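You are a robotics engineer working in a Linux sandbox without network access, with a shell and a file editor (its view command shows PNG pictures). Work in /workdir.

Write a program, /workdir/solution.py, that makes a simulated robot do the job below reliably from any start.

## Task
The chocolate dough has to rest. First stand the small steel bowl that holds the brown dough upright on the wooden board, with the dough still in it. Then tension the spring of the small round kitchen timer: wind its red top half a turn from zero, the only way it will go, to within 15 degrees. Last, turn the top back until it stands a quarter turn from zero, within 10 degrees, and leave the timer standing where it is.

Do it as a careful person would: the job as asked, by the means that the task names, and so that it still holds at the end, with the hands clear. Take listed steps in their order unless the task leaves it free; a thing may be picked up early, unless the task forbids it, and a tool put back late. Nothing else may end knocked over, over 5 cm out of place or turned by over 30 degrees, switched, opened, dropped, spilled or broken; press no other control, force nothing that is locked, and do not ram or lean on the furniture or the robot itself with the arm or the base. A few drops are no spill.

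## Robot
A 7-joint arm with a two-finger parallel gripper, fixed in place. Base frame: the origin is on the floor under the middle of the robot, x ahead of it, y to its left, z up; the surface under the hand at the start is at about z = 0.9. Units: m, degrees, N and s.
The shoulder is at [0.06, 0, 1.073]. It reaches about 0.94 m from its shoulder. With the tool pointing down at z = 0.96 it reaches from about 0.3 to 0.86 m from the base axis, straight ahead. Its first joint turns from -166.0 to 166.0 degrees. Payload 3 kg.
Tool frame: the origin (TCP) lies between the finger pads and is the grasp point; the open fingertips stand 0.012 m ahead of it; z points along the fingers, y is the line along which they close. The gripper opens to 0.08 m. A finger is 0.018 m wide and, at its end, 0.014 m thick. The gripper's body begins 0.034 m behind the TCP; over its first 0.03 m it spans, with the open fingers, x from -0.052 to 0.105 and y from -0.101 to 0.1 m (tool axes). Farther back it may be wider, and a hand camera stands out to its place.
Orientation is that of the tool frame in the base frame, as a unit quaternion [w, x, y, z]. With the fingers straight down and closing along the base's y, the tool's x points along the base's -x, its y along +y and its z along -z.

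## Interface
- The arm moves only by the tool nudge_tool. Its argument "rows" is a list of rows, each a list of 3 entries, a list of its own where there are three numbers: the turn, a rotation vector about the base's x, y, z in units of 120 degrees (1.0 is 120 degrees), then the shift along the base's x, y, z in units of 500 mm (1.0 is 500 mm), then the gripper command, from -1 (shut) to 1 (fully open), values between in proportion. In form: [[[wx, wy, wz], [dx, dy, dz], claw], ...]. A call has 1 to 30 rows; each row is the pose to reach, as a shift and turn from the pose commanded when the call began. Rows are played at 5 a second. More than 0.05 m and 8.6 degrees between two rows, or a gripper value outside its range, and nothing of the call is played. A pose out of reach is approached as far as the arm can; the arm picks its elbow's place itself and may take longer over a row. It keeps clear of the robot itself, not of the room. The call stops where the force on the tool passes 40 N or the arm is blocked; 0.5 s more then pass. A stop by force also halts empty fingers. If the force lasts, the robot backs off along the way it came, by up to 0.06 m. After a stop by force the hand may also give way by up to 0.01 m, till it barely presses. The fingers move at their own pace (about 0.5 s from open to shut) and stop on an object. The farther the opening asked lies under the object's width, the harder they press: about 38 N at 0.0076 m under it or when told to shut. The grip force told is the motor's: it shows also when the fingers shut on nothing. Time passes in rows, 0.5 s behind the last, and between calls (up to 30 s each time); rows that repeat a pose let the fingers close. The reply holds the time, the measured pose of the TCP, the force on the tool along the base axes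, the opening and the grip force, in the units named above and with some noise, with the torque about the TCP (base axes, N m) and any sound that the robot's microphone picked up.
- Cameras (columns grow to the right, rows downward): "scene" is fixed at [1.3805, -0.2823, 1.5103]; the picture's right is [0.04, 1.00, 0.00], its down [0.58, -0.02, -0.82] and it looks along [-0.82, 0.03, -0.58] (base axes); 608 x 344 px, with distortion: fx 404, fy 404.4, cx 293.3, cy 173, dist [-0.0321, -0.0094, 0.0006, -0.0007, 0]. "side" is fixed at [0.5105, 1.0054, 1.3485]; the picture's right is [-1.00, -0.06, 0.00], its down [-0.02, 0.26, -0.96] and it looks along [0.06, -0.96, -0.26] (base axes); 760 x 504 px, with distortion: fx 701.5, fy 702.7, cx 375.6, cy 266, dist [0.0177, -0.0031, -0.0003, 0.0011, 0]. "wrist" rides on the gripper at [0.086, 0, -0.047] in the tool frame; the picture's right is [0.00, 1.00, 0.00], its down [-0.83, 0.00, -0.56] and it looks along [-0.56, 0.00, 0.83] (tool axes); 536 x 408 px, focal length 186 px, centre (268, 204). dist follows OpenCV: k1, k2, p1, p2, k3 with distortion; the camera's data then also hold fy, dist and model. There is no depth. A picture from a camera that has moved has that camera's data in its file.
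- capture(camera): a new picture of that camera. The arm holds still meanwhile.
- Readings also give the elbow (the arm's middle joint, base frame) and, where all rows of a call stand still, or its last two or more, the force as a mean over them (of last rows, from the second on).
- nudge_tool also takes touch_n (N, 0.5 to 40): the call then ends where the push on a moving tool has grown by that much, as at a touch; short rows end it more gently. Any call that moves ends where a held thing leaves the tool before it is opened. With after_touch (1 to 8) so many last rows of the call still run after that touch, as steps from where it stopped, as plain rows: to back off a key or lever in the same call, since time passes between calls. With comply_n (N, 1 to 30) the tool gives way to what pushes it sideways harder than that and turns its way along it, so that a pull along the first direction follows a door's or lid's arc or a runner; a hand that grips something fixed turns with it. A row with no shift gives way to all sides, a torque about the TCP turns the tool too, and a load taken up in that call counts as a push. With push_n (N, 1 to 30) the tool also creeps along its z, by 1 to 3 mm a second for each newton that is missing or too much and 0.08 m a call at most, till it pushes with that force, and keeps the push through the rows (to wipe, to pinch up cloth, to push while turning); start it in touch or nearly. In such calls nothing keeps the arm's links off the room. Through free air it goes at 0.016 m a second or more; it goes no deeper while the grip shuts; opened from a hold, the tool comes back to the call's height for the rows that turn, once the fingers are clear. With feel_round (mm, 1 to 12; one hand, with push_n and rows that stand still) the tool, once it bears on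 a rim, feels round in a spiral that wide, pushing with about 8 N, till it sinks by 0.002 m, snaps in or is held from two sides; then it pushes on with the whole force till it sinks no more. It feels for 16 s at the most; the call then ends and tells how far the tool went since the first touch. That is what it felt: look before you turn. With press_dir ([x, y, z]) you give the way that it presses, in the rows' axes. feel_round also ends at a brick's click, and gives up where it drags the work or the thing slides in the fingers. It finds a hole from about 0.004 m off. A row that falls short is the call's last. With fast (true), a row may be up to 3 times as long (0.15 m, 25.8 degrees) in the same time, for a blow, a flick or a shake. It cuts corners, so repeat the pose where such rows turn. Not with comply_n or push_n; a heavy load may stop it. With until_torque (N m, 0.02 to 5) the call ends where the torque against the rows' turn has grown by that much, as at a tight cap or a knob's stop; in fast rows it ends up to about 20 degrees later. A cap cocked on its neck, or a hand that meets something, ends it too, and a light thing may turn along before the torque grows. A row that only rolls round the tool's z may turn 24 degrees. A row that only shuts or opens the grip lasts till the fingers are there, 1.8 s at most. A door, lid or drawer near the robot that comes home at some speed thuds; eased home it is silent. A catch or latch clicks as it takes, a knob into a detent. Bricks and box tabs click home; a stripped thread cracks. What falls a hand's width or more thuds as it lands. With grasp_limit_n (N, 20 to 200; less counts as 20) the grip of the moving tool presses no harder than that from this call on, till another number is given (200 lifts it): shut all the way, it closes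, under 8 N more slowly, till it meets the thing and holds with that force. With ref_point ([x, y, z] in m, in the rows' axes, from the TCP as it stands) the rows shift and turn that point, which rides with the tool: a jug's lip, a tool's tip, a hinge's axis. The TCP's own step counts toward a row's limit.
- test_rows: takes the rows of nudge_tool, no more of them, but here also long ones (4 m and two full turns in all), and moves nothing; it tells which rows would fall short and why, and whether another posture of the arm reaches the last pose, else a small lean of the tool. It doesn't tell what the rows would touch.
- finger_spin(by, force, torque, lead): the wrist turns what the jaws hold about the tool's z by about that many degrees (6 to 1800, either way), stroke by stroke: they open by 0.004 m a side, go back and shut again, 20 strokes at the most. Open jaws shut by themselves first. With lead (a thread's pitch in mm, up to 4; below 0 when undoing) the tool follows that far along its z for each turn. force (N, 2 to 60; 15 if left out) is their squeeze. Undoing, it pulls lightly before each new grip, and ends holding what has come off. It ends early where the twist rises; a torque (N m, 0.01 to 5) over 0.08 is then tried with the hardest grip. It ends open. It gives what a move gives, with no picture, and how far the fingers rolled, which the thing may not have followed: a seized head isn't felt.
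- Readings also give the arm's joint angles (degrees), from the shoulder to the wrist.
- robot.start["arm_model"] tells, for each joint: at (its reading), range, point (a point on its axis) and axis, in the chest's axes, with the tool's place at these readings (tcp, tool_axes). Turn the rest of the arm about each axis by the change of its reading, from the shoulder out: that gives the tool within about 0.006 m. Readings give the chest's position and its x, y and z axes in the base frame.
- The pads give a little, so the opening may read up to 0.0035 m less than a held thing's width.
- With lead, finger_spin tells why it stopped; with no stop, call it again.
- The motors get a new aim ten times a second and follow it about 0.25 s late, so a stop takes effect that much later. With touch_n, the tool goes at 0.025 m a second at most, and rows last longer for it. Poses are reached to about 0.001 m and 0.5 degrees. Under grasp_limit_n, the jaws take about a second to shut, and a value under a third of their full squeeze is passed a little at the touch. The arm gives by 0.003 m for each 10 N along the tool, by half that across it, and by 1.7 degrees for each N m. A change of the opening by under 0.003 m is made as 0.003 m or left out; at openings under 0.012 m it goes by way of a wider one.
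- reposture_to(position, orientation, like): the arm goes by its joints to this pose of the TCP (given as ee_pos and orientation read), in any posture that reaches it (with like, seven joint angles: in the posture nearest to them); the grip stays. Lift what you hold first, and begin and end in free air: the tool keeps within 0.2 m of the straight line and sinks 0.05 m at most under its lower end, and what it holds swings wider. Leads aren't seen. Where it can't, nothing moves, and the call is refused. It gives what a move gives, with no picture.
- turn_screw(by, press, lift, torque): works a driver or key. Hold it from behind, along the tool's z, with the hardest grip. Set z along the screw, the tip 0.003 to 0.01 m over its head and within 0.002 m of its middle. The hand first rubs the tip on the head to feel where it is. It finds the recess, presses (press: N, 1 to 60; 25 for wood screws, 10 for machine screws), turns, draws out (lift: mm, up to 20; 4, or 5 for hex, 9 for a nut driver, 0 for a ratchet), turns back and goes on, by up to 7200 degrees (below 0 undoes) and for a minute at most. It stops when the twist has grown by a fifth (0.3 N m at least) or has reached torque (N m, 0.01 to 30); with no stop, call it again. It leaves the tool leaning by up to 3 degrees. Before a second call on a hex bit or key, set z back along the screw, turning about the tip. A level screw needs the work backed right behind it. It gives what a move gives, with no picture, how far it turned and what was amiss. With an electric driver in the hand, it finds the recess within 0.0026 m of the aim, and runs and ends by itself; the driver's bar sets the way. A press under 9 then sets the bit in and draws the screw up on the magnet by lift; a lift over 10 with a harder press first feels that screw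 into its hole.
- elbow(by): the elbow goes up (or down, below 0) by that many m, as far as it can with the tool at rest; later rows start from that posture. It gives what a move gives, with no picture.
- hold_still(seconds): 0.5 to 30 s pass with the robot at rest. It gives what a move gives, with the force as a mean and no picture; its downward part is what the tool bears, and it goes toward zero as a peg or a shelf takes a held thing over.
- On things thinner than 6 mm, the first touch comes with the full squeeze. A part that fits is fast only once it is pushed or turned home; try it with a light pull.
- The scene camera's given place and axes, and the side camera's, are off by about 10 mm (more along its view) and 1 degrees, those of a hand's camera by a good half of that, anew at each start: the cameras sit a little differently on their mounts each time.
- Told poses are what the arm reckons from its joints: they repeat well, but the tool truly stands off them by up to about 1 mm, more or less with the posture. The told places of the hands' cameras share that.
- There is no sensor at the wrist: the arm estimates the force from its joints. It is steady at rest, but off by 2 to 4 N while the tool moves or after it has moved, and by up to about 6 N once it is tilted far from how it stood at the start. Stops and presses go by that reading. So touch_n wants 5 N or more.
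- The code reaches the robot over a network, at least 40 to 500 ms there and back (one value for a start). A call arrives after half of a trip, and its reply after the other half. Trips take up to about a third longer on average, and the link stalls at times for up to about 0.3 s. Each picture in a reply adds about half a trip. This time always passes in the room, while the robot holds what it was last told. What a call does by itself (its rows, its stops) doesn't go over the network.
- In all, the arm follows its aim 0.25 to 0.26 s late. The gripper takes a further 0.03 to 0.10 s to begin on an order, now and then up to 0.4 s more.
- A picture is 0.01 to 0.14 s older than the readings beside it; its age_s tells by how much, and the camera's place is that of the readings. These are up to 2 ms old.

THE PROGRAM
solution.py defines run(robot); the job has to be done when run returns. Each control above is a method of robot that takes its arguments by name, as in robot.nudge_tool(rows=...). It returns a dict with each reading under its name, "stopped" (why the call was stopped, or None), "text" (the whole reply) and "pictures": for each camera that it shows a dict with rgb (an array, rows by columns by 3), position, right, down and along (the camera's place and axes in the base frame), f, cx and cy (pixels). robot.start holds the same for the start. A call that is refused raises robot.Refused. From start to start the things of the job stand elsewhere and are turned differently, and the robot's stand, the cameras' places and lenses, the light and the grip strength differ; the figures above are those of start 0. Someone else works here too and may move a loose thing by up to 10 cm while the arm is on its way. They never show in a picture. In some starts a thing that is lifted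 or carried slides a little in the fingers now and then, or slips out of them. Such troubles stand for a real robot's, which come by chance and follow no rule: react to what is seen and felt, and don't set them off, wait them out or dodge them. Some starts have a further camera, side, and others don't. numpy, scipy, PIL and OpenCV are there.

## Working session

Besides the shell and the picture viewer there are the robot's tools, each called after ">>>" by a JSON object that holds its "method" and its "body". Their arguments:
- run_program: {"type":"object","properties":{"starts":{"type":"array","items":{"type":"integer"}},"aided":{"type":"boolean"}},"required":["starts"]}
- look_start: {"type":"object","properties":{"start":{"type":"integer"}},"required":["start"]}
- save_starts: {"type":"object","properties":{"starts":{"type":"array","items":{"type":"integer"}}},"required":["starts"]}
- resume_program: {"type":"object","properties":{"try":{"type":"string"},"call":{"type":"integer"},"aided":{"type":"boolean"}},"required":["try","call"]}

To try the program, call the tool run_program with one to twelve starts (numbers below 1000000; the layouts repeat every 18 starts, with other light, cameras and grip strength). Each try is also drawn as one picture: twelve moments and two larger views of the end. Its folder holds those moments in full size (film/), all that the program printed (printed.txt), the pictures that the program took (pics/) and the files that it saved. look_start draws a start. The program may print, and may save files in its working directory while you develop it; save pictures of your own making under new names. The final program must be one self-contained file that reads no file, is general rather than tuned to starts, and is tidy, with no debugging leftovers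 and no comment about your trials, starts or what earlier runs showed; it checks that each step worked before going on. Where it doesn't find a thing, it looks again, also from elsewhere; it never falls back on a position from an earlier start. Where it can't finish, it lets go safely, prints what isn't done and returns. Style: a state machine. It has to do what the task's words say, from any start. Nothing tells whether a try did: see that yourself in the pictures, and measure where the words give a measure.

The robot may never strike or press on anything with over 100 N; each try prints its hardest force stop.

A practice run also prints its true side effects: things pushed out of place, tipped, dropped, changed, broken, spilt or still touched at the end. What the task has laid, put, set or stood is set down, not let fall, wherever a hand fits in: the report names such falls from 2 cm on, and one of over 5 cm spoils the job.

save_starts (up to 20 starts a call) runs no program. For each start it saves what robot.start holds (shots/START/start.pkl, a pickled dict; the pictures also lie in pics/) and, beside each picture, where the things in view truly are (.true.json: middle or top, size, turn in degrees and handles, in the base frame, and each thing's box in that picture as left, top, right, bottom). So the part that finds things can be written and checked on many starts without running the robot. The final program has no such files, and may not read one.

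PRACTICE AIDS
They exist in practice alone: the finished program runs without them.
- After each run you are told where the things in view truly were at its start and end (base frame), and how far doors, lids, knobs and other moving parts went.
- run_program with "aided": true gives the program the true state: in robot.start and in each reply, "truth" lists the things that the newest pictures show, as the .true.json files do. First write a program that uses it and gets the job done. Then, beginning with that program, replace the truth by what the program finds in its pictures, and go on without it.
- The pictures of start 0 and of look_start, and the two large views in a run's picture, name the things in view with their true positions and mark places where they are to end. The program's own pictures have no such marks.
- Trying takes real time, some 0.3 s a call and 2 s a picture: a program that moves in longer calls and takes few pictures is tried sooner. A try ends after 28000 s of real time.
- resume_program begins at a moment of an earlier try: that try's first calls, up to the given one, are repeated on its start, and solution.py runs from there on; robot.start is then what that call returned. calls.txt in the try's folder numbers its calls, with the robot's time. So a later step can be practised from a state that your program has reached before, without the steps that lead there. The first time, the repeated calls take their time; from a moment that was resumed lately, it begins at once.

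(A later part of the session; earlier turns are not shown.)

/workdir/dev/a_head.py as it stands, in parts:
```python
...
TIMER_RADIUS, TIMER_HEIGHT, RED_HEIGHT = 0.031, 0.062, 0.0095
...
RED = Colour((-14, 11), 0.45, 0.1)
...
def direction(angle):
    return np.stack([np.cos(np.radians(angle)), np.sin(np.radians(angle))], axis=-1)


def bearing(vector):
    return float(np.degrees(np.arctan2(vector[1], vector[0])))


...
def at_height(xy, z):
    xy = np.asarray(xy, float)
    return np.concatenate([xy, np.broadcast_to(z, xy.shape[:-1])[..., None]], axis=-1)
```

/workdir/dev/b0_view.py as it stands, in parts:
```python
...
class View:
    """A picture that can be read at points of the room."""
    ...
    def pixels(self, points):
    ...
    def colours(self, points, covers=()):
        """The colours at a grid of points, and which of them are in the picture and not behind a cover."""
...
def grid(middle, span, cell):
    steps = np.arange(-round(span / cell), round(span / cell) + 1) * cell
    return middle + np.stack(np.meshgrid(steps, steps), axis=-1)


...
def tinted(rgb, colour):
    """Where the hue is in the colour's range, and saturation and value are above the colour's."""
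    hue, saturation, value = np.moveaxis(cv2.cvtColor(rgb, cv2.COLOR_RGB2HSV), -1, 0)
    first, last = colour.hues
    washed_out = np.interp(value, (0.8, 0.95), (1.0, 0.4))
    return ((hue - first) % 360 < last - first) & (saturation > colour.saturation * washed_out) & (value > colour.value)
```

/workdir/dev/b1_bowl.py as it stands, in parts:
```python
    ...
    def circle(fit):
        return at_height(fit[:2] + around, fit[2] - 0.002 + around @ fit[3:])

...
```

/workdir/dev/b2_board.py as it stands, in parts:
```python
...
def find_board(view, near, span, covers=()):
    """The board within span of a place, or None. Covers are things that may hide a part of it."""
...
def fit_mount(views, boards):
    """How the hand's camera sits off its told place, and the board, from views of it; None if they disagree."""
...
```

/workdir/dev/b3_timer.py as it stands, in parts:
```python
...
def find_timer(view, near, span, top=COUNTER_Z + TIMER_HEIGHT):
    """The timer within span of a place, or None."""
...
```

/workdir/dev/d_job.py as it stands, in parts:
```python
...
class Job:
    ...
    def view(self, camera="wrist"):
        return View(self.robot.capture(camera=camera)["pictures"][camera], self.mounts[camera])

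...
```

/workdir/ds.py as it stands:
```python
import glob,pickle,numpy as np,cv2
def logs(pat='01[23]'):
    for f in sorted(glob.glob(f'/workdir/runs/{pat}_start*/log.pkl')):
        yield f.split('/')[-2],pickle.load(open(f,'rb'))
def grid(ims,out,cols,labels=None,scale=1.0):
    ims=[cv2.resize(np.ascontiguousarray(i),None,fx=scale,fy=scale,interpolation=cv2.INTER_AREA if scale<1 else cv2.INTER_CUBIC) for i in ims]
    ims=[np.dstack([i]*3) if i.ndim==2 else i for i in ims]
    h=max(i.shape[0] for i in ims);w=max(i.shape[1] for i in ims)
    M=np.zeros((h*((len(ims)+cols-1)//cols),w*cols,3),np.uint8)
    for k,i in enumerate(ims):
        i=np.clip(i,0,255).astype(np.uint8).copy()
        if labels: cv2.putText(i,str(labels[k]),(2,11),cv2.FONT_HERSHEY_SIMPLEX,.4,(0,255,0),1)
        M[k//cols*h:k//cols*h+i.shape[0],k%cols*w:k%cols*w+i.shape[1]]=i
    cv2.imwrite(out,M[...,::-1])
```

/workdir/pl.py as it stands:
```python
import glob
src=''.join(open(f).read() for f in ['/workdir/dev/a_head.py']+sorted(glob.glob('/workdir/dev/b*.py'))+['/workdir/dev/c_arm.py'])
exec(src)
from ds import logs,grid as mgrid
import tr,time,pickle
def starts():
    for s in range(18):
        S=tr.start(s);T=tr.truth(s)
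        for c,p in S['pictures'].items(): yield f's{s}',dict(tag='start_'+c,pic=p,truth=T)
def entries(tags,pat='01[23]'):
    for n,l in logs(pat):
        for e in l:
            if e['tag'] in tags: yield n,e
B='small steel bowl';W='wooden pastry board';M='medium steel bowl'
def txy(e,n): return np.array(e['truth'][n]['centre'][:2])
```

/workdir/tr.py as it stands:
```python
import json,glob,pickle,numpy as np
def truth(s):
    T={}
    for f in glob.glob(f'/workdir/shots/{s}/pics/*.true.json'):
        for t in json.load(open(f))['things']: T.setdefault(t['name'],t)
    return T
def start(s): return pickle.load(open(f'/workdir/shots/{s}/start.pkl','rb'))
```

>>> {"method": "run_program", "body": {"starts": [306,307,308,309,310,311,312,313,314,315,316,317]}}

```text
start 306: the program ran to its end; ended at 196 s after 118 calls; force stops 0; side effects: none; picture: runs/028_start306/film.png
truly, at the start (base frame, m): small steel bowl middle [0.918, -0.161, 0.959], turned -90.0 degrees; wooden pastry board middle [0.487, -0.092, 0.908], turned 80.0 degrees; dial middle [0.381, -0.5, 0.948], turned to 0.0 degrees (shut 0.0, open 355.0); kitchen timer middle [0.381, -0.5, 0.917], turned -91.0 degrees; medium steel bowl middle [0.721, -0.382, 0.952], turned -90.0 degrees; vanilla batter middle [0.723, -0.386, 0.916]
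truly, at the end (base frame, m): small steel bowl middle [0.489, -0.095, 0.961], turned -93.0 degrees; wooden pastry board middle [0.487, -0.092, 0.908], turned 80.0 degrees; dial middle [0.383, -0.498, 0.948], turned to 92.7 degrees (shut 0.0, open 355.0); chocolate dough middle [0.484, -0.089, 0.942]
truly, parts that move: dial turns from 0 (shut) to 355 (open) degrees: 0 at the start, 0 to 184 on the way, 92.7 at the end; hob plus key slides from 0 (shut) to 2 (open) mm: -0 at the start, -0 to -0 on the way, -0 at the end; hob minus key slides from 0 (shut) to 2 (open) mm: -0 at the start, -0 to -0 on the way, -0 at the end; right ring key slides from 0 (shut) to 2 (open) mm: -0 at the start, -0 to -0 on the way, -0 at the end; middle ring key slides from 0 (shut) to 2 (open) mm: -0 at the start, -0 to -0 on the way, -0 at the end; front left ring key slides from 0 (shut) to 2 (open) mm: -0 at the start, -0 to -0 on the way, -0 at the end; right cupboard door turns from 0 (shut) to 108 (open) degrees: 0 at the start, 0 to 0 on the way, 0 at the end
Done: the bowl stands on the board and the timer at 92 degrees.

start 307: the program ran to its end; ended at 412 s after 276 calls; force stops 0; side effects: none; picture: runs/028_start307/film.png
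truly, at the start (base frame, m): small steel bowl middle [0.161, 0.818, 0.959], turned 0.0 degrees; wooden pastry board middle [0.068, 0.42, 0.908], turned 90.0 degrees; dial middle [0.353, 0.443, 0.948], turned to 0.0 degrees (shut 0.0, open 355.0); teaspoon middle [-0.176, 0.525, 0.907], turned -6.0 degrees; wooden spoon middle [-0.22, 0.59, 0.908], turned 4.0 degrees; hob plus key middle [-0.095, 0.714, 0.903], slid to -0.0 (shut 0.0, open 0.002)
truly, at the end (base frame, m): small steel bowl middle [0.067, 0.421, 0.961], turned -32.0 degrees; wooden pastry board middle [0.068, 0.42, 0.908], turned 90.0 degrees; dial middle [0.354, 0.44, 0.948], turned to 89.0 degrees (shut 0.0, open 355.0); chocolate dough middle [0.053, 0.403, 0.944]; teaspoon middle [-0.176, 0.525, 0.907], turned -6.0 degrees
truly, parts that move: dial turns from 0 (shut) to 355 (open) degrees: 0 at the start, 0 to 181.5 on the way, 89 at the end; hob plus key slides from 0 (shut) to 2 (open) mm: -0 at the start, -0 to -0 on the way, -0 at the end; hob minus key slides from 0 (shut) to 2 (open) mm: -0 at the start, -0 to -0 on the way, -0 at the end; right ring key slides from 0 (shut) to 2 (open) mm: -0 at the start, -0 to -0 on the way, -0 at the end; middle ring key slides from 0 (shut) to 2 (open) mm: -0 at the start, -0 to -0 on the way, -0 at the end; front left ring key slides from 0 (shut) to 2 (open) mm: -0 at the start, -0 to -0 on the way, -0 at the end; back left ring key slides from 0 (shut) to 2 (open) mm: -0 at the start, -0 to -0 on the way, -0 at the end
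Done: the bowl stands on the board and the timer at 90 degrees.

start 308: the program ran to its end; ended at 214 s after 143 calls; force stops 0; side effects: none; picture: runs/028_start308/film.png
truly, at the start (base frame, m): small steel bowl middle [0.868, -0.061, 0.959], turned -90.0 degrees; wooden pastry board middle [0.47, 0.032, 0.908], turned 0.0 degrees; dial middle [0.481, -0.212, 0.948], turned to 0.0 degrees (shut 0.0, open 355.0); kitchen timer middle [0.481, -0.212, 0.917], turned 110.0 degrees; medium steel bowl middle [0.671, -0.282, 0.952], turned -90.0 degrees; vanilla batter middle [0.673, -0.286, 0.916]
truly, at the end (base frame, m): small steel bowl middle [0.472, 0.038, 0.961], turned -127.0 degrees; wooden pastry board middle [0.47, 0.032, 0.908], turned 0.0 degrees; dial middle [0.48, -0.211, 0.948], turned to 90.8 degrees (shut 0.0, open 355.0); chocolate dough middle [0.471, 0.044, 0.942]; kitchen timer middle [0.48, -0.211, 0.917], turned 108.0 degrees; teaspoon middle [0.575, 0.276, 0.907], turned -96.0 degrees
truly, parts that move: dial turns from 0 (shut) to 355 (open) degrees: 0 at the start, 0 to 182.4 on the way, 90.8 at the end; hob plus key slides from 0 (shut) to 2 (open) mm: -0 at the start, -0 to -0 on the way, -0 at the end; hob minus key slides from 0 (shut) to 2 (open) mm: -0 at the start, -0 to -0 on the way, -0 at the end; right ring key slides from 0 (shut) to 2 (open) mm: -0 at the start, -0 to -0 on the way, -0 at the end; middle ring key slides from 0 (shut) to 2 (open) mm: -0 at the start, -0 to -0 on the way, -0 at the end; front left ring key slides from 0 (shut) to 2 (open) mm: -0 at the start, -0 to -0 on the way, -0 at the end; back left ring key slides from 0 (shut) to 2 (open) mm: -0 at the start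, -0 to -0 on the way, -0 at the end
Done: the bowl stands on the board and the timer at 91 degrees.

start 309: the program ran to its end; ended at 239 s after 146 calls; force stops 0; side effects: none; picture: runs/028_start309/film.png
truly, at the start (base frame, m): small steel bowl middle [0.692, 0.536, 0.959], turned -45.0 degrees; wooden pastry board middle [0.268, 0.286, 0.908], turned 40.0 degrees; dial middle [0.604, 0.058, 0.948], turned to 0.0 degrees (shut 0.0, open 355.0); teaspoon middle [0.251, 0.562, 0.907], turned -51.0 degrees; wooden spoon middle [0.261, 0.644, 0.908], turned -41.0 degrees; hob plus key middle [0.437, 0.643, 0.903], slid to -0.0 (shut 0.0, open 0.002); hob minus key middle [0.409, 0.671, 0.903], slid to -0.0 (shut 0.0, open 0.002); right ring key middle [0.367, 0.714, 0.903], slid to -0.0 (shut 0.0, open 0.002); middle ring key middle [0.338, 0.742, 0.903], slid to -0.0 (shut 0.0, open 0.002); front left ring key middle [0.31, 0.77, 0.903], slid to -0.0 (shut 0.0, open 0.002); back left ring key middle [0.282, 0.798, 0.903], slid to -0.0 (shut 0.0, open 0.002); chocolate dough middle [0.686, 0.536, 0.94]
truly, at the end (base frame, m): small steel bowl middle [0.262, 0.285, 0.961], turned 53.0 degrees; wooden pastry board middle [0.268, 0.286, 0.908], turned 40.0 degrees; dial middle [0.604, 0.057, 0.948], turned to 89.7 degrees (shut 0.0, open 355.0); chocolate dough middle [0.264, 0.279, 0.942]
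truly, parts that move: dial turns from 0 (shut) to 355 (open) degrees: 0 at the start, 0 to 182.3 on the way, 89.7 at the end; hob plus key slides from 0 (shut) to 2 (open) mm: -0 at the start, -0 to -0 on the way, -0 at the end; hob minus key slides from 0 (shut) to 2 (open) mm: -0 at the start, -0 to -0 on the way, -0 at the end; right ring key slides from 0 (shut) to 2 (open) mm: -0 at the start, -0 to -0 on the way, -0 at the end; middle ring key slides from 0 (shut) to 2 (open) mm: -0 at the start, -0 to -0 on the way, -0 at the end; front left ring key slides from 0 (shut) to 2 (open) mm: -0 at the start, -0 to -0 on the way, -0 at the end; back left ring key slides from 0 (shut) to 2 (open) mm: -0 at the start, -0 to -0 on the way, -0 at the end
Done: the bowl stands on the board and the timer at 91 degrees.

start 310: the program ran to its end; ended at 235 s after 135 calls; force stops 0; side effects: none; picture: runs/028_start310/film.png
truly, at the start (base frame, m): small steel bowl middle [0.111, 0.818, 0.959], turned 0.0 degrees; wooden pastry board middle [0.069, 0.476, 0.908], turned 2.0 degrees; dial middle [0.45, 0.433, 0.948], turned to 0.0 degrees (shut 0.0, open 355.0); teaspoon middle [-0.22, 0.525, 0.907], turned -6.0 degrees; wooden spoon middle [-0.27, 0.59, 0.908], turned 4.0 degrees; hob plus key middle [-0.145, 0.714, 0.903], slid to -0.0 (shut 0.0, open 0.002); hob minus key middle [-0.185, 0.714, 0.903], slid to -0.0 (shut 0.0, open 0.002); right ring key middle [-0.245, 0.714, 0.903], slid to -0.0 (shut 0.0, open 0.002); medium steel bowl middle [0.332, 0.621, 0.952], turned 0.0 degrees; chocolate dough middle [0.107, 0.814, 0.94]
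truly, at the end (base frame, m): small steel bowl middle [0.066, 0.478, 0.961], turned 5.0 degrees; wooden pastry board middle [0.069, 0.476, 0.908], turned 2.0 degrees; dial middle [0.45, 0.433, 0.948], turned to 89.8 degrees (shut 0.0, open 355.0); chocolate dough middle [0.063, 0.472, 0.942]; medium steel bowl middle [0.332, 0.621, 0.952], turned 0.0 degrees
truly, parts that move: dial turns from 0 (shut) to 355 (open) degrees: 0 at the start, 0 to 181.6 on the way, 89.8 at the end; hob plus key slides from 0 (shut) to 2 (open) mm: -0 at the start, -0 to -0 on the way, -0 at the end; hob minus key slides from 0 (shut) to 2 (open) mm: -0 at the start, -0 to -0 on the way, -0 at the end; right ring key slides from 0 (shut) to 2 (open) mm: -0 at the start, -0 to -0 on the way, -0 at the end; middle ring key slides from 0 (shut) to 2 (open) mm: -0 at the start, -0 to -0 on the way, -0 at the end; front left ring key slides from 0 (shut) to 2 (open) mm: -0 at the start, -0 to -0 on the way, -0 at the end
Done: the bowl stands on the board and the timer at 89 degrees.

start 311: the program ran to its end; ended at 199 s after 114 calls; force stops 0; side effects: none; picture: runs/028_start311/film.png
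truly, at the start (base frame, m): small steel bowl middle [0.692, 0.536, 0.959], turned -45.0 degrees; wooden pastry board middle [0.376, 0.342, 0.908], turned -43.0 degrees; dial middle [0.534, 0.055, 0.948], turned to 0.0 degrees (shut 0.0, open 355.0); teaspoon middle [0.251, 0.562, 0.907], turned -51.0 degrees; wooden spoon middle [0.261, 0.644, 0.908], turned -41.0 degrees; hob plus key middle [0.437, 0.643, 0.903], slid to -0.0 (shut 0.0, open 0.002); hob minus key middle [0.409, 0.671, 0.903], slid to -0.0 (shut 0.0, open 0.002); right ring key middle [0.367, 0.714, 0.903], slid to -0.0 (shut 0.0, open 0.002); middle ring key middle [0.338, 0.742, 0.903], slid to -0.0 (shut 0.0, open 0.002); front left ring key middle [0.31, 0.77, 0.903], slid to -0.0 (shut 0.0, open 0.002); back left ring key middle [0.282, 0.798, 0.903], slid to -0.0 (shut 0.0, open 0.002); hob power key middle [0.239, 0.841, 0.903], slid to -0.0 (shut 0.0, open 0.002); chocolate dough middle [0.686, 0.536, 0.94]
truly, at the end (base frame, m): small steel bowl middle [0.373, 0.345, 0.961], turned -36.0 degrees; wooden pastry board middle [0.376, 0.342, 0.908], turned -43.0 degrees; dial middle [0.534, 0.055, 0.948], turned to 89.3 degrees (shut 0.0, open 355.0); chocolate dough middle [0.367, 0.342, 0.942]; teaspoon middle [0.251, 0.562, 0.907], turned -51.0 degrees
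truly, parts that move: dial turns from 0 (shut) to 355 (open) degrees: 0 at the start, 0 to 182.7 on the way, 89.3 at the end; hob plus key slides from 0 (shut) to 2 (open) mm: -0 at the start, -0 to -0 on the way, -0 at the end; hob minus key slides from 0 (shut) to 2 (open) mm: -0 at the start, -0 to -0 on the way, -0 at the end; right ring key slides from 0 (shut) to 2 (open) mm: -0 at the start, -0 to -0 on the way, -0 at the end; middle ring key slides from 0 (shut) to 2 (open) mm: -0 at the start, -0 to -0 on the way, -0 at the end; front left ring key slides from 0 (shut) to 2 (open) mm: -0 at the start, -0 to -0 on the way, -0 at the end; back left ring key slides from 0 (shut) to 2 (open) mm: -0 at the start, -0 to -0 on the way, -0 at the end; hob power key slides from 0 (shut) to 2 (open) mm: -0 at the start, -0 to -0 on the way, -0 at the end
Done: the bowl stands on the board and the timer at 90 degrees.

start 312: the program ran to its end; ended at 227 s after 147 calls; force stops 0; side effects: none; picture: runs/028_start312/film.png
truly, at the start (base frame, m): small steel bowl middle [0.692, 0.536, 0.959], turned -45.0 degrees; wooden pastry board middle [0.218, 0.349, 0.908], turned 48.0 degrees; dial middle [0.604, 0.051, 0.948], turned to 0.0 degrees (shut 0.0, open 355.0); kitchen timer middle [0.604, 0.051, 0.917], turned 101.0 degrees; medium steel bowl middle [0.71, 0.24, 0.952], turned -45.0 degrees; vanilla batter middle [0.713, 0.238, 0.916]
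truly, at the end (base frame, m): small steel bowl middle [0.218, 0.355, 0.961], turned -76.0 degrees; wooden pastry board middle [0.218, 0.349, 0.908], turned 48.0 degrees; dial middle [0.604, 0.049, 0.948], turned to 90.6 degrees (shut 0.0, open 355.0); chocolate dough middle [0.213, 0.358, 0.942]; teaspoon middle [0.251, 0.562, 0.907], turned -51.0 degrees
truly, parts that move: dial turns from 0 (shut) to 355 (open) degrees: 0 at the start, 0 to 181.8 on the way, 90.6 at the end; hob plus key slides from 0 (shut) to 2 (open) mm: -0 at the start, -0 to -0 on the way, -0 at the end; hob minus key slides from 0 (shut) to 2 (open) mm: -0 at the start, -0 to -0 on the way, -0 at the end; right ring key slides from 0 (shut) to 2 (open) mm: -0 at the start, -0 to -0 on the way, -0 at the end; middle ring key slides from 0 (shut) to 2 (open) mm: -0 at the start, -0 to -0 on the way, -0 at the end; front left ring key slides from 0 (shut) to 2 (open) mm: -0 at the start, -0 to -0 on the way, -0 at the end; back left ring key slides from 0 (shut) to 2 (open) mm: -0 at the start, -0 to -0 on the way, -0 at the end; top left drawer unit drawer slides from 0 (shut) to 475 (open) mm: 0 at the start, 0 to 0 on the way, 0 at the end
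Done: the bowl stands on the board and the timer at 91 degrees.

start 313: the program ran to its end; ended at 204 s after 118 calls; force stops 0; side effects: none; picture: runs/028_start313/film.png
truly, at the start (base frame, m): small steel bowl middle [0.657, 0.571, 0.959], turned -45.0 degrees; wooden pastry board middle [0.173, 0.389, 0.908], turned 52.0 degrees; dial middle [0.44, 0.064, 0.948], turned to 0.0 degrees (shut 0.0, open 355.0); kitchen timer middle [0.44, 0.064, 0.917], turned -161.0 degrees; medium steel bowl middle [0.674, 0.275, 0.952], turned -45.0 degrees; vanilla batter middle [0.678, 0.274, 0.916]
truly, at the end (base frame, m): small steel bowl middle [0.173, 0.392, 0.961], turned -62.0 degrees; wooden pastry board middle [0.173, 0.389, 0.908], turned 52.0 degrees; dial middle [0.44, 0.064, 0.948], turned to 89.1 degrees (shut 0.0, open 355.0); chocolate dough middle [0.167, 0.394, 0.942]; teaspoon middle [0.216, 0.598, 0.907], turned -51.0 degrees
truly, parts that move: dial turns from 0 (shut) to 355 (open) degrees: 0 at the start, 0 to 182.7 on the way, 89.1 at the end; hob plus key slides from 0 (shut) to 2 (open) mm: -0 at the start, -0 to -0 on the way, -0 at the end; hob minus key slides from 0 (shut) to 2 (open) mm: -0 at the start, -0 to -0 on the way, -0 at the end; right ring key slides from 0 (shut) to 2 (open) mm: -0 at the start, -0 to -0 on the way, -0 at the end; middle ring key slides from 0 (shut) to 2 (open) mm: -0 at the start, -0 to -0 on the way, -0 at the end; front left ring key slides from 0 (shut) to 2 (open) mm: -0 at the start, -0 to -0 on the way, -0 at the end; back left ring key slides from 0 (shut) to 2 (open) mm: -0 at the start, -0 to -0 on the way, -0 at the end; top left drawer unit drawer slides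 from 0 (shut) to 475 (open) mm: 0 at the start, 0 to 0 on the way, 0 at the end
Done: the bowl stands on the board and the timer at 90 degrees.

start 314: the program ran to its end; ended at 224 s after 125 calls; force stops 0; side effects: none; picture: runs/028_start314/film.png
truly, at the start (base frame, m): small steel bowl middle [0.111, 0.868, 0.959], turned 0.0 degrees; wooden pastry board middle [0.018, 0.47, 0.908], turned 90.0 degrees; dial middle [0.479, 0.349, 0.948], turned to 0.0 degrees (shut 0.0, open 355.0); teaspoon middle [-0.226, 0.575, 0.907], turned -6.0 degrees; wooden spoon middle [-0.27, 0.64, 0.908], turned 4.0 degrees
truly, at the end (base frame, m): small steel bowl middle [0.013, 0.469, 0.961], turned 14.0 degrees; wooden pastry board middle [0.018, 0.47, 0.908], turned 90.0 degrees; dial middle [0.481, 0.349, 0.948], turned to 92.0 degrees (shut 0.0, open 355.0); chocolate dough middle [0.011, 0.46, 0.942]; teaspoon middle [-0.226, 0.575, 0.907], turned -6.0 degrees
truly, parts that move: dial turns from 0 (shut) to 355 (open) degrees: 0 at the start, 0 to 181.4 on the way, 92 at the end; hob plus key slides from 0 (shut) to 2 (open) mm: -0 at the start, -0 to -0 on the way, -0 at the end; hob minus key slides from 0 (shut) to 2 (open) mm: -0 at the start, -0 to -0 on the way, -0 at the end; right ring key slides from 0 (shut) to 2 (open) mm: -0 at the start, -0 to -0 on the way, -0 at the end; middle ring key slides from 0 (shut) to 2 (open) mm: -0 at the start, -0 to -0 on the way, -0 at the end; front left ring key slides from 0 (shut) to 2 (open) mm: -0 at the start, -0 to -0 on the way, -0 at the end; right cupboard door turns from 0 (shut) to 108 (open) degrees: 0 at the start, 0 to 0 on the way, 0 at the end
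Done: the bowl stands on the board and the timer at 92 degrees.

start 315: the program ran to its end; ended at 182 s after 117 calls; force stops 0; side effects: none; picture: runs/028_start315/film.png
truly, at the start (base frame, m): small steel bowl middle [0.657, 0.571, 0.959], turned -45.0 degrees; wooden pastry board middle [0.309, 0.355, 0.908], turned 45.0 degrees; dial middle [0.448, 0.082, 0.948], turned to 0.0 degrees (shut 0.0, open 355.0); kitchen timer middle [0.448, 0.082, 0.917], turned 12.0 degrees; medium steel bowl middle [0.674, 0.275, 0.952], turned -45.0 degrees; vanilla batter middle [0.678, 0.274, 0.916]
truly, at the end (base frame, m): small steel bowl middle [0.309, 0.356, 0.961], turned -33.0 degrees; wooden pastry board middle [0.309, 0.355, 0.908], turned 45.0 degrees; dial middle [0.45, 0.081, 0.948], turned to 89.5 degrees (shut 0.0, open 355.0); chocolate dough middle [0.303, 0.354, 0.942]; teaspoon middle [0.211, 0.602, 0.907], turned -51.0 degrees
truly, parts that move: dial turns from 0 (shut) to 355 (open) degrees: 0 at the start, 0 to 182.4 on the way, 89.5 at the end; hob plus key slides from 0 (shut) to 2 (open) mm: -0 at the start, -0 to -0 on the way, -0 at the end; hob minus key slides from 0 (shut) to 2 (open) mm: -0 at the start, -0 to -0 on the way, -0 at the end; right ring key slides from 0 (shut) to 2 (open) mm: -0 at the start, -0 to -0 on the way, -0 at the end; middle ring key slides from 0 (shut) to 2 (open) mm: -0 at the start, -0 to -0 on the way, -0 at the end; front left ring key slides from 0 (shut) to 2 (open) mm: -0 at the start, -0 to -0 on the way, -0 at the end
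Done: the bowl stands on the board and the timer at 90 degrees.

start 316: the program ran to its end; ended at 265 s after 149 calls; force stops 0; side effects: none; picture: runs/028_start316/film.png
truly, at the start (base frame, m): small steel bowl middle [0.061, 0.868, 0.959], turned 0.0 degrees; wooden pastry board middle [-0.008, 0.493, 0.908], turned 10.0 degrees; dial middle [0.237, 0.493, 0.948], turned to 0.0 degrees (shut 0.0, open 355.0); kitchen timer middle [0.237, 0.493, 0.917], turned 71.0 degrees; medium steel bowl middle [0.282, 0.671, 0.952], turned 0.0 degrees; vanilla batter middle [0.286, 0.673, 0.916]
truly, at the end (base frame, m): small steel bowl middle [-0.006, 0.494, 0.961], turned 7.0 degrees; wooden pastry board middle [-0.008, 0.493, 0.908], turned 10.0 degrees; dial middle [0.236, 0.492, 0.948], turned to 89.6 degrees (shut 0.0, open 355.0); chocolate dough middle [-0.011, 0.489, 0.942]; kitchen timer middle [0.236, 0.492, 0.917], turned 68.0 degrees
truly, parts that move: dial turns from 0 (shut) to 355 (open) degrees: 0 at the start, 0 to 181.7 on the way, 89.6 at the end; hob plus key slides from 0 (shut) to 2 (open) mm: -0 at the start, -0 to -0 on the way, -0 at the end; hob minus key slides from 0 (shut) to 2 (open) mm: -0 at the start, -0 to -0 on the way, -0 at the end; right ring key slides from 0 (shut) to 2 (open) mm: -0 at the start, -0 to -0 on the way, -0 at the end; middle ring key slides from 0 (shut) to 2 (open) mm: -0 at the start, -0 to -0 on the way, -0 at the end
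Done: the bowl stands on the board and the timer at 90 degrees.

start 317: the program ran to its end; ended at 216 s after 116 calls; force stops 0; side effects: none; picture: runs/028_start317/film.png
truly, at the start (base frame, m): small steel bowl middle [0.657, 0.571, 0.959], turned -45.0 degrees; wooden pastry board middle [0.309, 0.355, 0.908], turned 45.0 degrees; dial middle [0.527, 0.024, 0.948], turned to 0.0 degrees (shut 0.0, open 355.0); kitchen timer middle [0.527, 0.024, 0.917], turned -110.0 degrees
truly, at the end (base frame, m): small steel bowl middle [0.31, 0.353, 0.961], turned -35.0 degrees; wooden pastry board middle [0.309, 0.355, 0.908], turned 45.0 degrees; dial middle [0.529, 0.023, 0.948], turned to 89.1 degrees (shut 0.0, open 355.0); chocolate dough middle [0.303, 0.352, 0.942]; teaspoon middle [0.211, 0.602, 0.907], turned -51.0 degrees
truly, parts that move: dial turns from 0 (shut) to 355 (open) degrees: 0 at the start, 0 to 181.7 on the way, 89.1 at the end; hob plus key slides from 0 (shut) to 2 (open) mm: -0 at the start, -0 to -0 on the way, -0 at the end; hob minus key slides from 0 (shut) to 2 (open) mm: -0 at the start, -0 to -0 on the way, -0 at the end; right ring key slides from 0 (shut) to 2 (open) mm: -0 at the start, -0 to -0 on the way, -0 at the end; middle ring key slides from 0 (shut) to 2 (open) mm: -0 at the start, -0 to -0 on the way, -0 at the end; front left ring key slides from 0 (shut) to 2 (open) mm: -0 at the start, -0 to -0 on the way, -0 at the end
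Done: the bowl stands on the board and the timer at 90 degrees.
```

View /workdir/runs/028_start307/film.png

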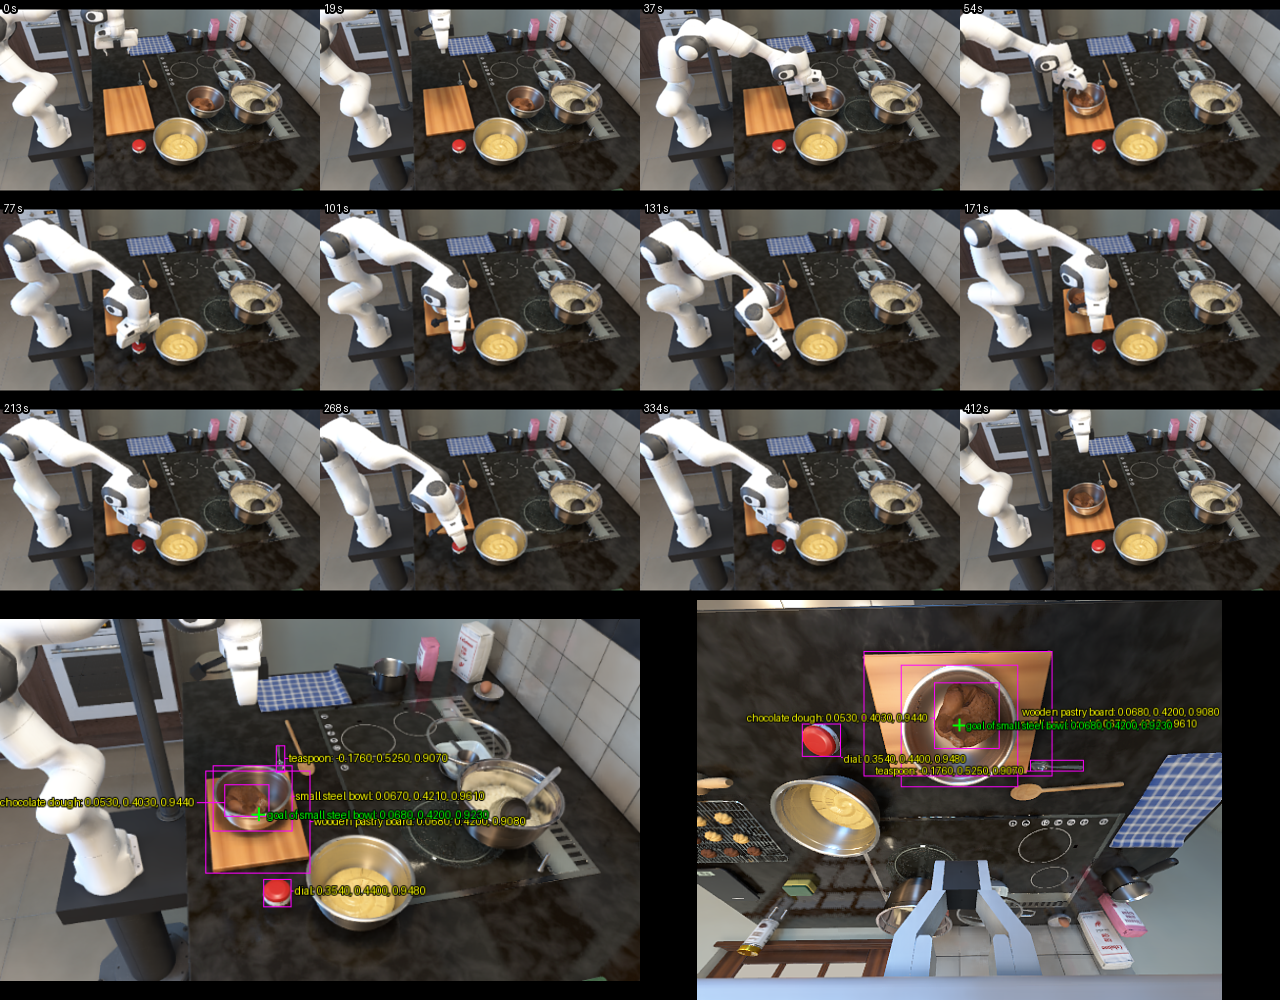

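```bash
cd /workdir && head -5 runs/028_start307/calls.txt | cut -c1-300; awk '{print $1,$2,$3,$4}' runs/028_start307/calls.txt | tr '\n' '|' | cut -c1-6000; ls runs/028_start307/pics | wc -l
```

```text
1 3.4 s nudge_tool
2 3.5 s test_rows
3 3.5 s capture
4 7.7 s nudge_tool
5 7.7 s capture
1 3.4 s nudge_tool|2 3.5 s test_rows|3 3.5 s capture|4 7.7 s nudge_tool|5 7.7 s capture|6 13.0 s nudge_tool|7 14.0 s nudge_tool|8 14.0 s capture|9 17.8 s nudge_tool|10 17.9 s capture|11 18.3 s capture|12 18.7 s capture|13 19.1 s capture|14 21.6 s nudge_tool|15 21.6 s capture|16 24.9 s nudge_tool|17 25.0 s capture|18 28.8 s nudge_tool|19 31.1 s nudge_tool|20 32.7 s nudge_tool|21 33.6 s nudge_tool|22 33.7 s capture|23 33.9 s capture|24 37.2 s nudge_tool|25 37.3 s capture|26 37.5 s capture|27 41.0 s nudge_tool|28 41.0 s capture|29 41.2 s capture|30 44.2 s nudge_tool|31 44.3 s capture|32 44.5 s capture|33 47.7 s nudge_tool|34 47.8 s capture|35 48.0 s capture|36 49.9 s nudge_tool|37 51.9 s nudge_tool|38 54.4 s nudge_tool|39 56.1 s nudge_tool|40 57.2 s hold_still|41 58.1 s nudge_tool|42 60.1 s nudge_tool|43 60.1 s capture|44 63.7 s nudge_tool|45 63.7 s capture|46 65.8 s nudge_tool|47 69.8 s nudge_tool|48 71.3 s nudge_tool|49 73.9 s nudge_tool|50 74.0 s capture|51 76.6 s nudge_tool|52 76.6 s capture|53 79.2 s nudge_tool|54 79.3 s capture|55 81.9 s nudge_tool|56 81.9 s capture|57 84.5 s nudge_tool|58 84.6 s capture|59 85.8 s nudge_tool|60 89.8 s nudge_tool|61 91.5 s nudge_tool|62 91.6 s capture|63 95.5 s nudge_tool|64 96.2 s nudge_tool|65 96.3 s capture|66 98.1 s nudge_tool|67 99.6 s nudge_tool|68 99.7 s capture|69 101.1 s nudge_tool|70 105.0 s nudge_tool|71 106.8 s nudge_tool|72 109.4 s nudge_tool|73 109.4 s capture|74 112.0 s nudge_tool|75 112.1 s capture|76 114.7 s nudge_tool|77 114.7 s capture|78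 117.3 s nudge_tool|79 117.4 s capture|80 120.0 s nudge_tool|81 120.0 s capture|82 121.4 s nudge_tool|83 125.3 s nudge_tool|84 127.1 s nudge_tool|85 127.1 s capture|86 131.0 s nudge_tool|87 131.8 s nudge_tool|88 131.8 s capture|89 133.6 s nudge_tool|90 135.2 s nudge_tool|91 135.3 s capture|92 136.6 s nudge_tool|93 140.7 s nudge_tool|94 142.5 s nudge_tool|95 145.1 s nudge_tool|96 145.2 s capture|97 147.8 s nudge_tool|98 147.8 s capture|99 150.4 s nudge_tool|100 150.5 s capture|101 153.1 s nudge_tool|102 153.1 s capture|103 155.7 s nudge_tool|104 155.8 s capture|105 157.1 s nudge_tool|106 161.0 s nudge_tool|107 162.8 s nudge_tool|108 162.8 s capture|109 166.7 s nudge_tool|110 167.5 s nudge_tool|111 167.5 s capture|112 169.3 s nudge_tool|113 170.9 s nudge_tool|114 170.9 s capture|115 172.4 s nudge_tool|116 176.3 s nudge_tool|117 178.1 s nudge_tool|118 180.7 s nudge_tool|119 180.8 s capture|120 183.4 s nudge_tool|121 183.4 s capture|122 186.0 s nudge_tool|123 186.1 s capture|124 188.6 s nudge_tool|125 188.7 s capture|126 191.3 s nudge_tool|127 191.3 s capture|128 192.5 s nudge_tool|129 196.5 s nudge_tool|130 198.2 s nudge_tool|131 198.3 s capture|132 202.2 s nudge_tool|133 202.9 s nudge_tool|134 203.0 s capture|135 204.8 s nudge_tool|136 206.3 s nudge_tool|137 206.4 s capture|138 207.7 s nudge_tool|139 211.6 s nudge_tool|140 213.3 s nudge_tool|141 216.0 s nudge_tool|142 216.0 s capture|143 218.6 s nudge_tool|144 218.7 s capture|145 221.4 s nudge_tool|146 221.4 s capture|147 224.0 s nudge_tool|148 224.1 s capture|149 226.8 s nudge_tool|150 226.9 s capture|151 228.1 s nudge_tool|152 232.3 s nudge_tool|153 234.0 s nudge_tool|154 234.1 s capture|155 238.0 s nudge_tool|156 238.7 s nudge_tool|157 238.8 s capture|158 240.6 s nudge_tool|159 242.1 s nudge_tool|160 242.2 s capture|161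 243.4 s nudge_tool|162 247.4 s nudge_tool|163 249.1 s nudge_tool|164 251.8 s nudge_tool|165 251.8 s capture|166 254.4 s nudge_tool|167 254.4 s capture|168 257.0 s nudge_tool|169 257.1 s capture|170 259.7 s nudge_tool|171 259.7 s capture|172 262.3 s nudge_tool|173 262.4 s capture|174 263.6 s nudge_tool|175 267.9 s nudge_tool|176 269.7 s nudge_tool|177 269.7 s capture|178 273.6 s nudge_tool|179 274.3 s nudge_tool|180 274.4 s capture|181 275.5 s hold_still|182 277.1 s nudge_tool|183 278.2 s nudge_tool|184 279.2 s hold_still|185 281.2 s nudge_tool|186 282.4 s nudge_tool|187 283.9 s nudge_tool|188 285.4 s nudge_tool|189 285.5 s capture|190 286.7 s hold_still|191 288.2 s nudge_tool|192 289.4 s nudge_tool|193 290.4 s hold_still|194 292.4 s nudge_tool|195 293.5 s nudge_tool|196 295.1 s nudge_tool|197 296.6 s nudge_tool|198 296.7 s capture|199 297.8 s hold_still|200 299.4 s nudge_tool|201 300.5 s nudge_tool|202 301.6 s hold_still|203 303.5 s nudge_tool|204 304.7 s nudge_tool|205 306.2 s nudge_tool|206 307.8 s nudge_tool|207 307.8 s capture|208 308.9 s hold_still|209 310.5 s nudge_tool|210 311.6 s nudge_tool|211 312.7 s hold_still|212 314.6 s nudge_tool|213 315.8 s nudge_tool|214 317.3 s nudge_tool|215 319.2 s nudge_tool|216 319.2 s capture|217 320.4 s hold_still|218 322.0 s nudge_tool|219 323.1 s nudge_tool|220 324.2 s hold_still|221 326.1 s nudge_tool|222 327.2 s nudge_tool|223 328.8 s nudge_tool|224 329.9 s nudge_tool|225 333.5 s nudge_tool|226 335.2 s nudge_tool|227 337.9 s nudge_tool|228 337.9 s capture|229 340.5 s nudge_tool|230 340.6 s capture|231 343.2 s nudge_tool|232 343.2 s capture|233 345.8 s nudge_tool|234 345.9 s capture|235 348.5 s nudge_tool|236 348.5 s capture|237 349.8 s nudge_tool|238 354.7 s nudge_tool|239 355.7 s nudge_tool|240 357.4 s nudge_tool|241 357.5 s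 capture|242 361.4 s nudge_tool|243 362.1 s nudge_tool|244 362.2 s capture|245 363.3 s hold_still|246 364.9 s nudge_tool|247 366.0 s nudge_tool|248 367.1 s hold_still|249 369.2 s nudge_tool|250 370.4 s nudge_tool|251 371.9 s nudge_tool|252 373.7 s nudge_tool|253 373.7 s capture|254 374.9 s hold_still|255 376.4 s nudge_tool|256 377.6 s nudge_tool|257 378.6 s hold_still|258 380.6 s nudge_tool|259 381.7 s nudge_tool|260 383.3 s nudge_tool|261 384.4 s nudge_tool|262 388.8 s nudge_tool|263 390.5 s nudge_tool|264 393.1 s nudge_tool|265 393.2 s capture|266 395.8 s nudge_tool|267 395.8 s capture|268 398.4 s nudge_tool|269 398.5 s capture|270 401.1 s nudge_tool|271 401.1 s capture|272 403.7 s nudge_tool|273 403.8 s capture|274 405.6 s nudge_tool|275 412.0 s nudge_tool|276 412.1 s capture|
178
```

```bash
cd /workdir && ls runs/028_start307/pics | tr '\n' ' ' | cut -c1-1500; echo; cat runs/028_start307/pics/$(ls runs/028_start307/pics | grep json | sed -n 20p) | cut -c1-800
```

```text
000_scene.json 000_scene.png 000_side.json 000_side.png 000_wrist.json 000_wrist.png 003_scene.json 003_scene.png 005_wrist.json 005_wrist.png 009_wrist.json 009_wrist.png 011_wrist.json 011_wrist.png 012_scene.json 012_scene.png 013_wrist.json 013_wrist.png 014_scene.json 014_scene.png 016_wrist.json 016_wrist.png 019_wrist.json 019_wrist.png 025_wrist.json 025_wrist.png 026_scene.json 026_scene.png 028_wrist.json 028_wrist.png 029_scene.json 029_scene.png 031_wrist.json 031_wrist.png 032_scene.json 032_scene.png 034_wrist.json 034_wrist.png 035_scene.json 035_scene.png 037_wrist.json 037_wrist.png 038_scene.json 038_scene.png 048_wrist.json 048_wrist.png 050_wrist.json 050_wrist.png 057_wrist.json 057_wrist.png 060_wrist.json 060_wrist.png 062_wrist.json 062_wrist.png 065_wrist.json 065_wrist.png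 067_wrist.json 067_wrist.png 072_wrist.json 072_wrist.png 076_wrist.json 076_wrist.png 079_wrist.json 079_wrist.png 086_wrist.json 086_wrist.png 088_wrist.json 088_wrist.png 091_wrist.json 091_wrist.png 093_wrist.json 093_wrist.png 095_wrist.json 095_wrist.png 100_wrist.json 100_wrist.png 104_wrist.json 104_wrist.png 107_wrist.json 107_wrist.png 113_wrist.json 113_wrist.png 115_wrist.json 115_wrist.png 118_wrist.json 118_wrist.png 120_wrist.json 120_wrist.png 122_wrist.json 122_wrist.png 127_wrist.json 127_wrist.png 130_wrist.json 130_wrist.png 134_wrist.json 134_wrist.png 140_wrist.json 140_wrist.png 142_wrist.json 142_wrist.png 144_wrist.json 144_wrist.png 146_wrist.json 146_wris

{"position": [1.0036, 0.3658, 1.8562], "right": [0.2, 0.9798, 0.0], "down": [0.6748, -0.1377, -0.7251], "along": [-0.7104, 0.145, -0.6887], "f": 467.7, "cx": 293.3, "cy": 173.0, "fy": 468.2, "dist": [-0.0321, -0.0094, 0.0006, -0.0007, 0], "model": "radial", "age_s": 0.03}
```

```bash
cd /workdir && cat > t30.py <<'EOF'
from pl import *
import json,sys
from PIL import Image
def load(d,n):
    p=json.load(open(f'{d}/pics/{n}.json')); p['rgb']=np.array(Image.open(f'{d}/pics/{n}.png').convert('RGB')); return p
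def pics(d): return sorted(f.split('/')[-1][:-4] for f in glob.glob(f'{d}/pics/*.png'))
if __name__=='__main__':
    d='runs/028_start307'; N=pics(d)
    cal=[View(load(d,n)) for n in ('005_wrist','009_wrist','011_wrist')]
    M,b=fit_mount(cal,[find_board(v,np.array([.068,.42]),.15) for v in cal]); print(M*1000,b)
    t=np.array([.353,.443]); ims=[];labs=[]
    for n in N:
        if 'wrist' in n and int(n[:3])>48:
            p=load(d,n); v=View(p,M); r=find_timer(v,t,.03)
            if int(n[:3])<110 or v.position[2]<1.01: print(n,v.position.round(3),r and ((r.xy-t)*1000).round(1))
            if n[:3] in('067','072','076','104'):
                im=p['rgb'].copy()
                for q in v.pixels(at_height(t+direction(np.arange(0,360,15.))*.031,.9525)): cv2.circle(im,tuple(int(round(c)) for c in q),1,(0,255,0),-1)
                ims.append(im); labs.append(n)
    mgrid(ims,'/tmp/a.png',2,labs,1)
EOF
python3 t30.py
```

```text
[-1.65917495  3.40099265 -1.34355072 -4.53674796 -6.37438054 -8.28257569] Board(xy=array([0.06782248, 0.41960396]), yaw=np.float64(-0.09783117038679305))
050_wrist [0.34  0.361 1.171] [1.2 2.1]
057_wrist [0.293 0.501 1.036] [ 1.3 -2. ]
060_wrist [0.28  0.406 1.036] [3.1 0.2]
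062_wrist [0.366 0.362 1.036] [1.1 2.5]
065_wrist [0.436 0.427 1.036] [-2.   0.2]
067_wrist [0.399 0.516 1.036] [-1.5 -2.1]
072_wrist [0.389 0.353 1.057] [0.1 2.4]
076_wrist [0.389 0.353 0.975] None
079_wrist [0.341 0.36  1.171] [1.5 2.2]
086_wrist [0.293 0.501 1.036] [ 1.4 -2.2]
088_wrist [0.281 0.407 1.036] [ 3.3 -0.2]
091_wrist [0.366 0.362 1.036] [1.  2.6]
093_wrist [0.437 0.427 1.036] [-1.9  0.3]
095_wrist [0.4   0.516 1.036] [-1.1 -2. ]
100_wrist [0.389 0.353 1.056] [0.2 2.2]
104_wrist [0.389 0.353 0.974] None
107_wrist [0.341 0.36  1.172] [1.3 2.4]
130_wrist [0.389 0.354 0.975] None
157_wrist [0.39  0.353 0.974] None
182_wrist [0.389 0.354 0.974] None
208_wrist [0.371 0.35  0.983] [0.6 4.2]
218_wrist [0.372 0.35  0.982] [1.1 4.2]
227_wrist [0.372 0.35  0.982] [1.1 3. ]
237_wrist [0.372 0.35  0.982] [1.  2.8]
247_wrist [0.374 0.35  0.983] [0.8 2.8]
277_wrist [0.309 0.358 0.983] [2.9 1.5]
287_wrist [0.31  0.358 0.983] [3.1 1. ]
```

View /tmp/a.png

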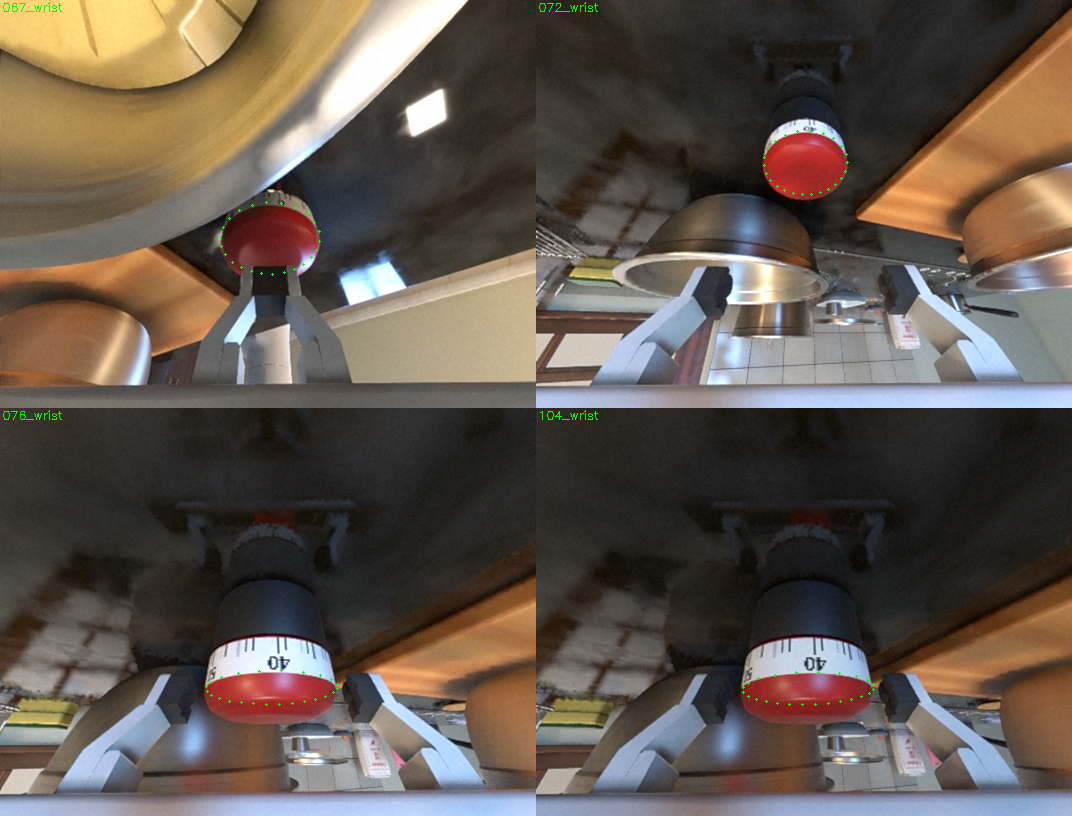

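```bash
cd /workdir && cat > t31.py <<'EOF'
from t30 import *
def sizes(view, near, span, top, cell):
    places = grid(near, span + 0.08, cell)
    rgb, seen = view.colours(at_height(places, top - RED_HEIGHT))
    count, labels, sz, _ = cv2.connectedComponentsWithStats(np.uint8(tinted(rgb, RED) & seen))
    label=1+np.argmax(sz[1:,4]); patch = labels == label
    away = bearing(places[patch].mean(axis=0) - view.position[:2])
    axes = direction(np.array([away, away + 90.0]))
    low, high = np.percentile(places[patch] @ axes.T, (0.2, 99.8), axis=0)
    return ((high - low) / (2 * TIMER_RADIUS)).round(2)
d='runs/028_start307'
cal=[View(load(d,n)) for n in ('005_wrist','009_wrist','011_wrist')]
M,b=fit_mount(cal,[find_board(v,np.array([.068,.42]),.15) for v in cal])
for n in ('076','104','208','277'):
    v=View(load(d,n+'_wrist'),M); print(n,v.position[2].round(3),[sizes(v,np.array([.353,.443]),s,.962,c) for s,c in ((.012,.003),(.015,.0004))])
from collections import Counter
for n,l in logs('02[0-7]'):
    c=Counter(round(e['pose'][5]/5)*5 for e in l if e['tag']=='stroke')
    if set(c)!={0}: print(n,dict(c))
EOF
python3 t31.py; cat t27.py
```

```text
076 0.975 [array([2.05, 1.3 ]), array([2.07, 1.31])]
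104 0.974 [array([2.08, 1.32]), array([2.11, 1.33])]
208 0.983 [array([1.86, 1.13]), array([1.86, 1.13])]
277 0.983 [array([1.75, 1.08]), array([1.77, 1.09])]
020_start10 {-15: 6}
022_start109 {-20: 6}
022_start118 {-15: 6}
023_start10 {-15: 6}
023_start5 {}
from t23 import *
from multiprocessing import Pool
def job(s):
    st=tr.start(s);T=tr.truth(s%18); w,b,m=layout('start%d'%s); t=np.array(T['dial']['centre'][:2]); out={}
    for c,p in st['pictures'].items():
        v=View(p); err=lambda r,x: r and round(1000*distance(r.xy,x))
        out[c]=[err(find_board(v,SHOULDER,.8),w),err(find_bowl(v,SHOULDER,1.),b),err(find_batter_bowl(v,SHOULDER,1.),m),err(find_timer(v,SHOULDER,.8),t)]
    return s,out
if __name__=='__main__':
    with Pool(2) as p: res=p.map(job,list(range(18))+list(range(200,260)))
    for c in ('scene','side','wrist'):
        for i,k in enumerate(('board','bowl','batter','timer')):
            v=[(s,o[c][i]) for s,o in res]; ok=[x for s,x in v if x is not None]
            print(c,k,'miss',len(v)-len(ok),'med',np.median(ok),'big',[(s,x) for s,x in v if x and x>60], [s for s,x in v if x is None] if c=='scene' else '')
    for i,k in enumerate(('board','bowl','batter','timer')): print(k,'nowhere',[s for s,o in res if all(o[c][i] is None for c in o)])
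```

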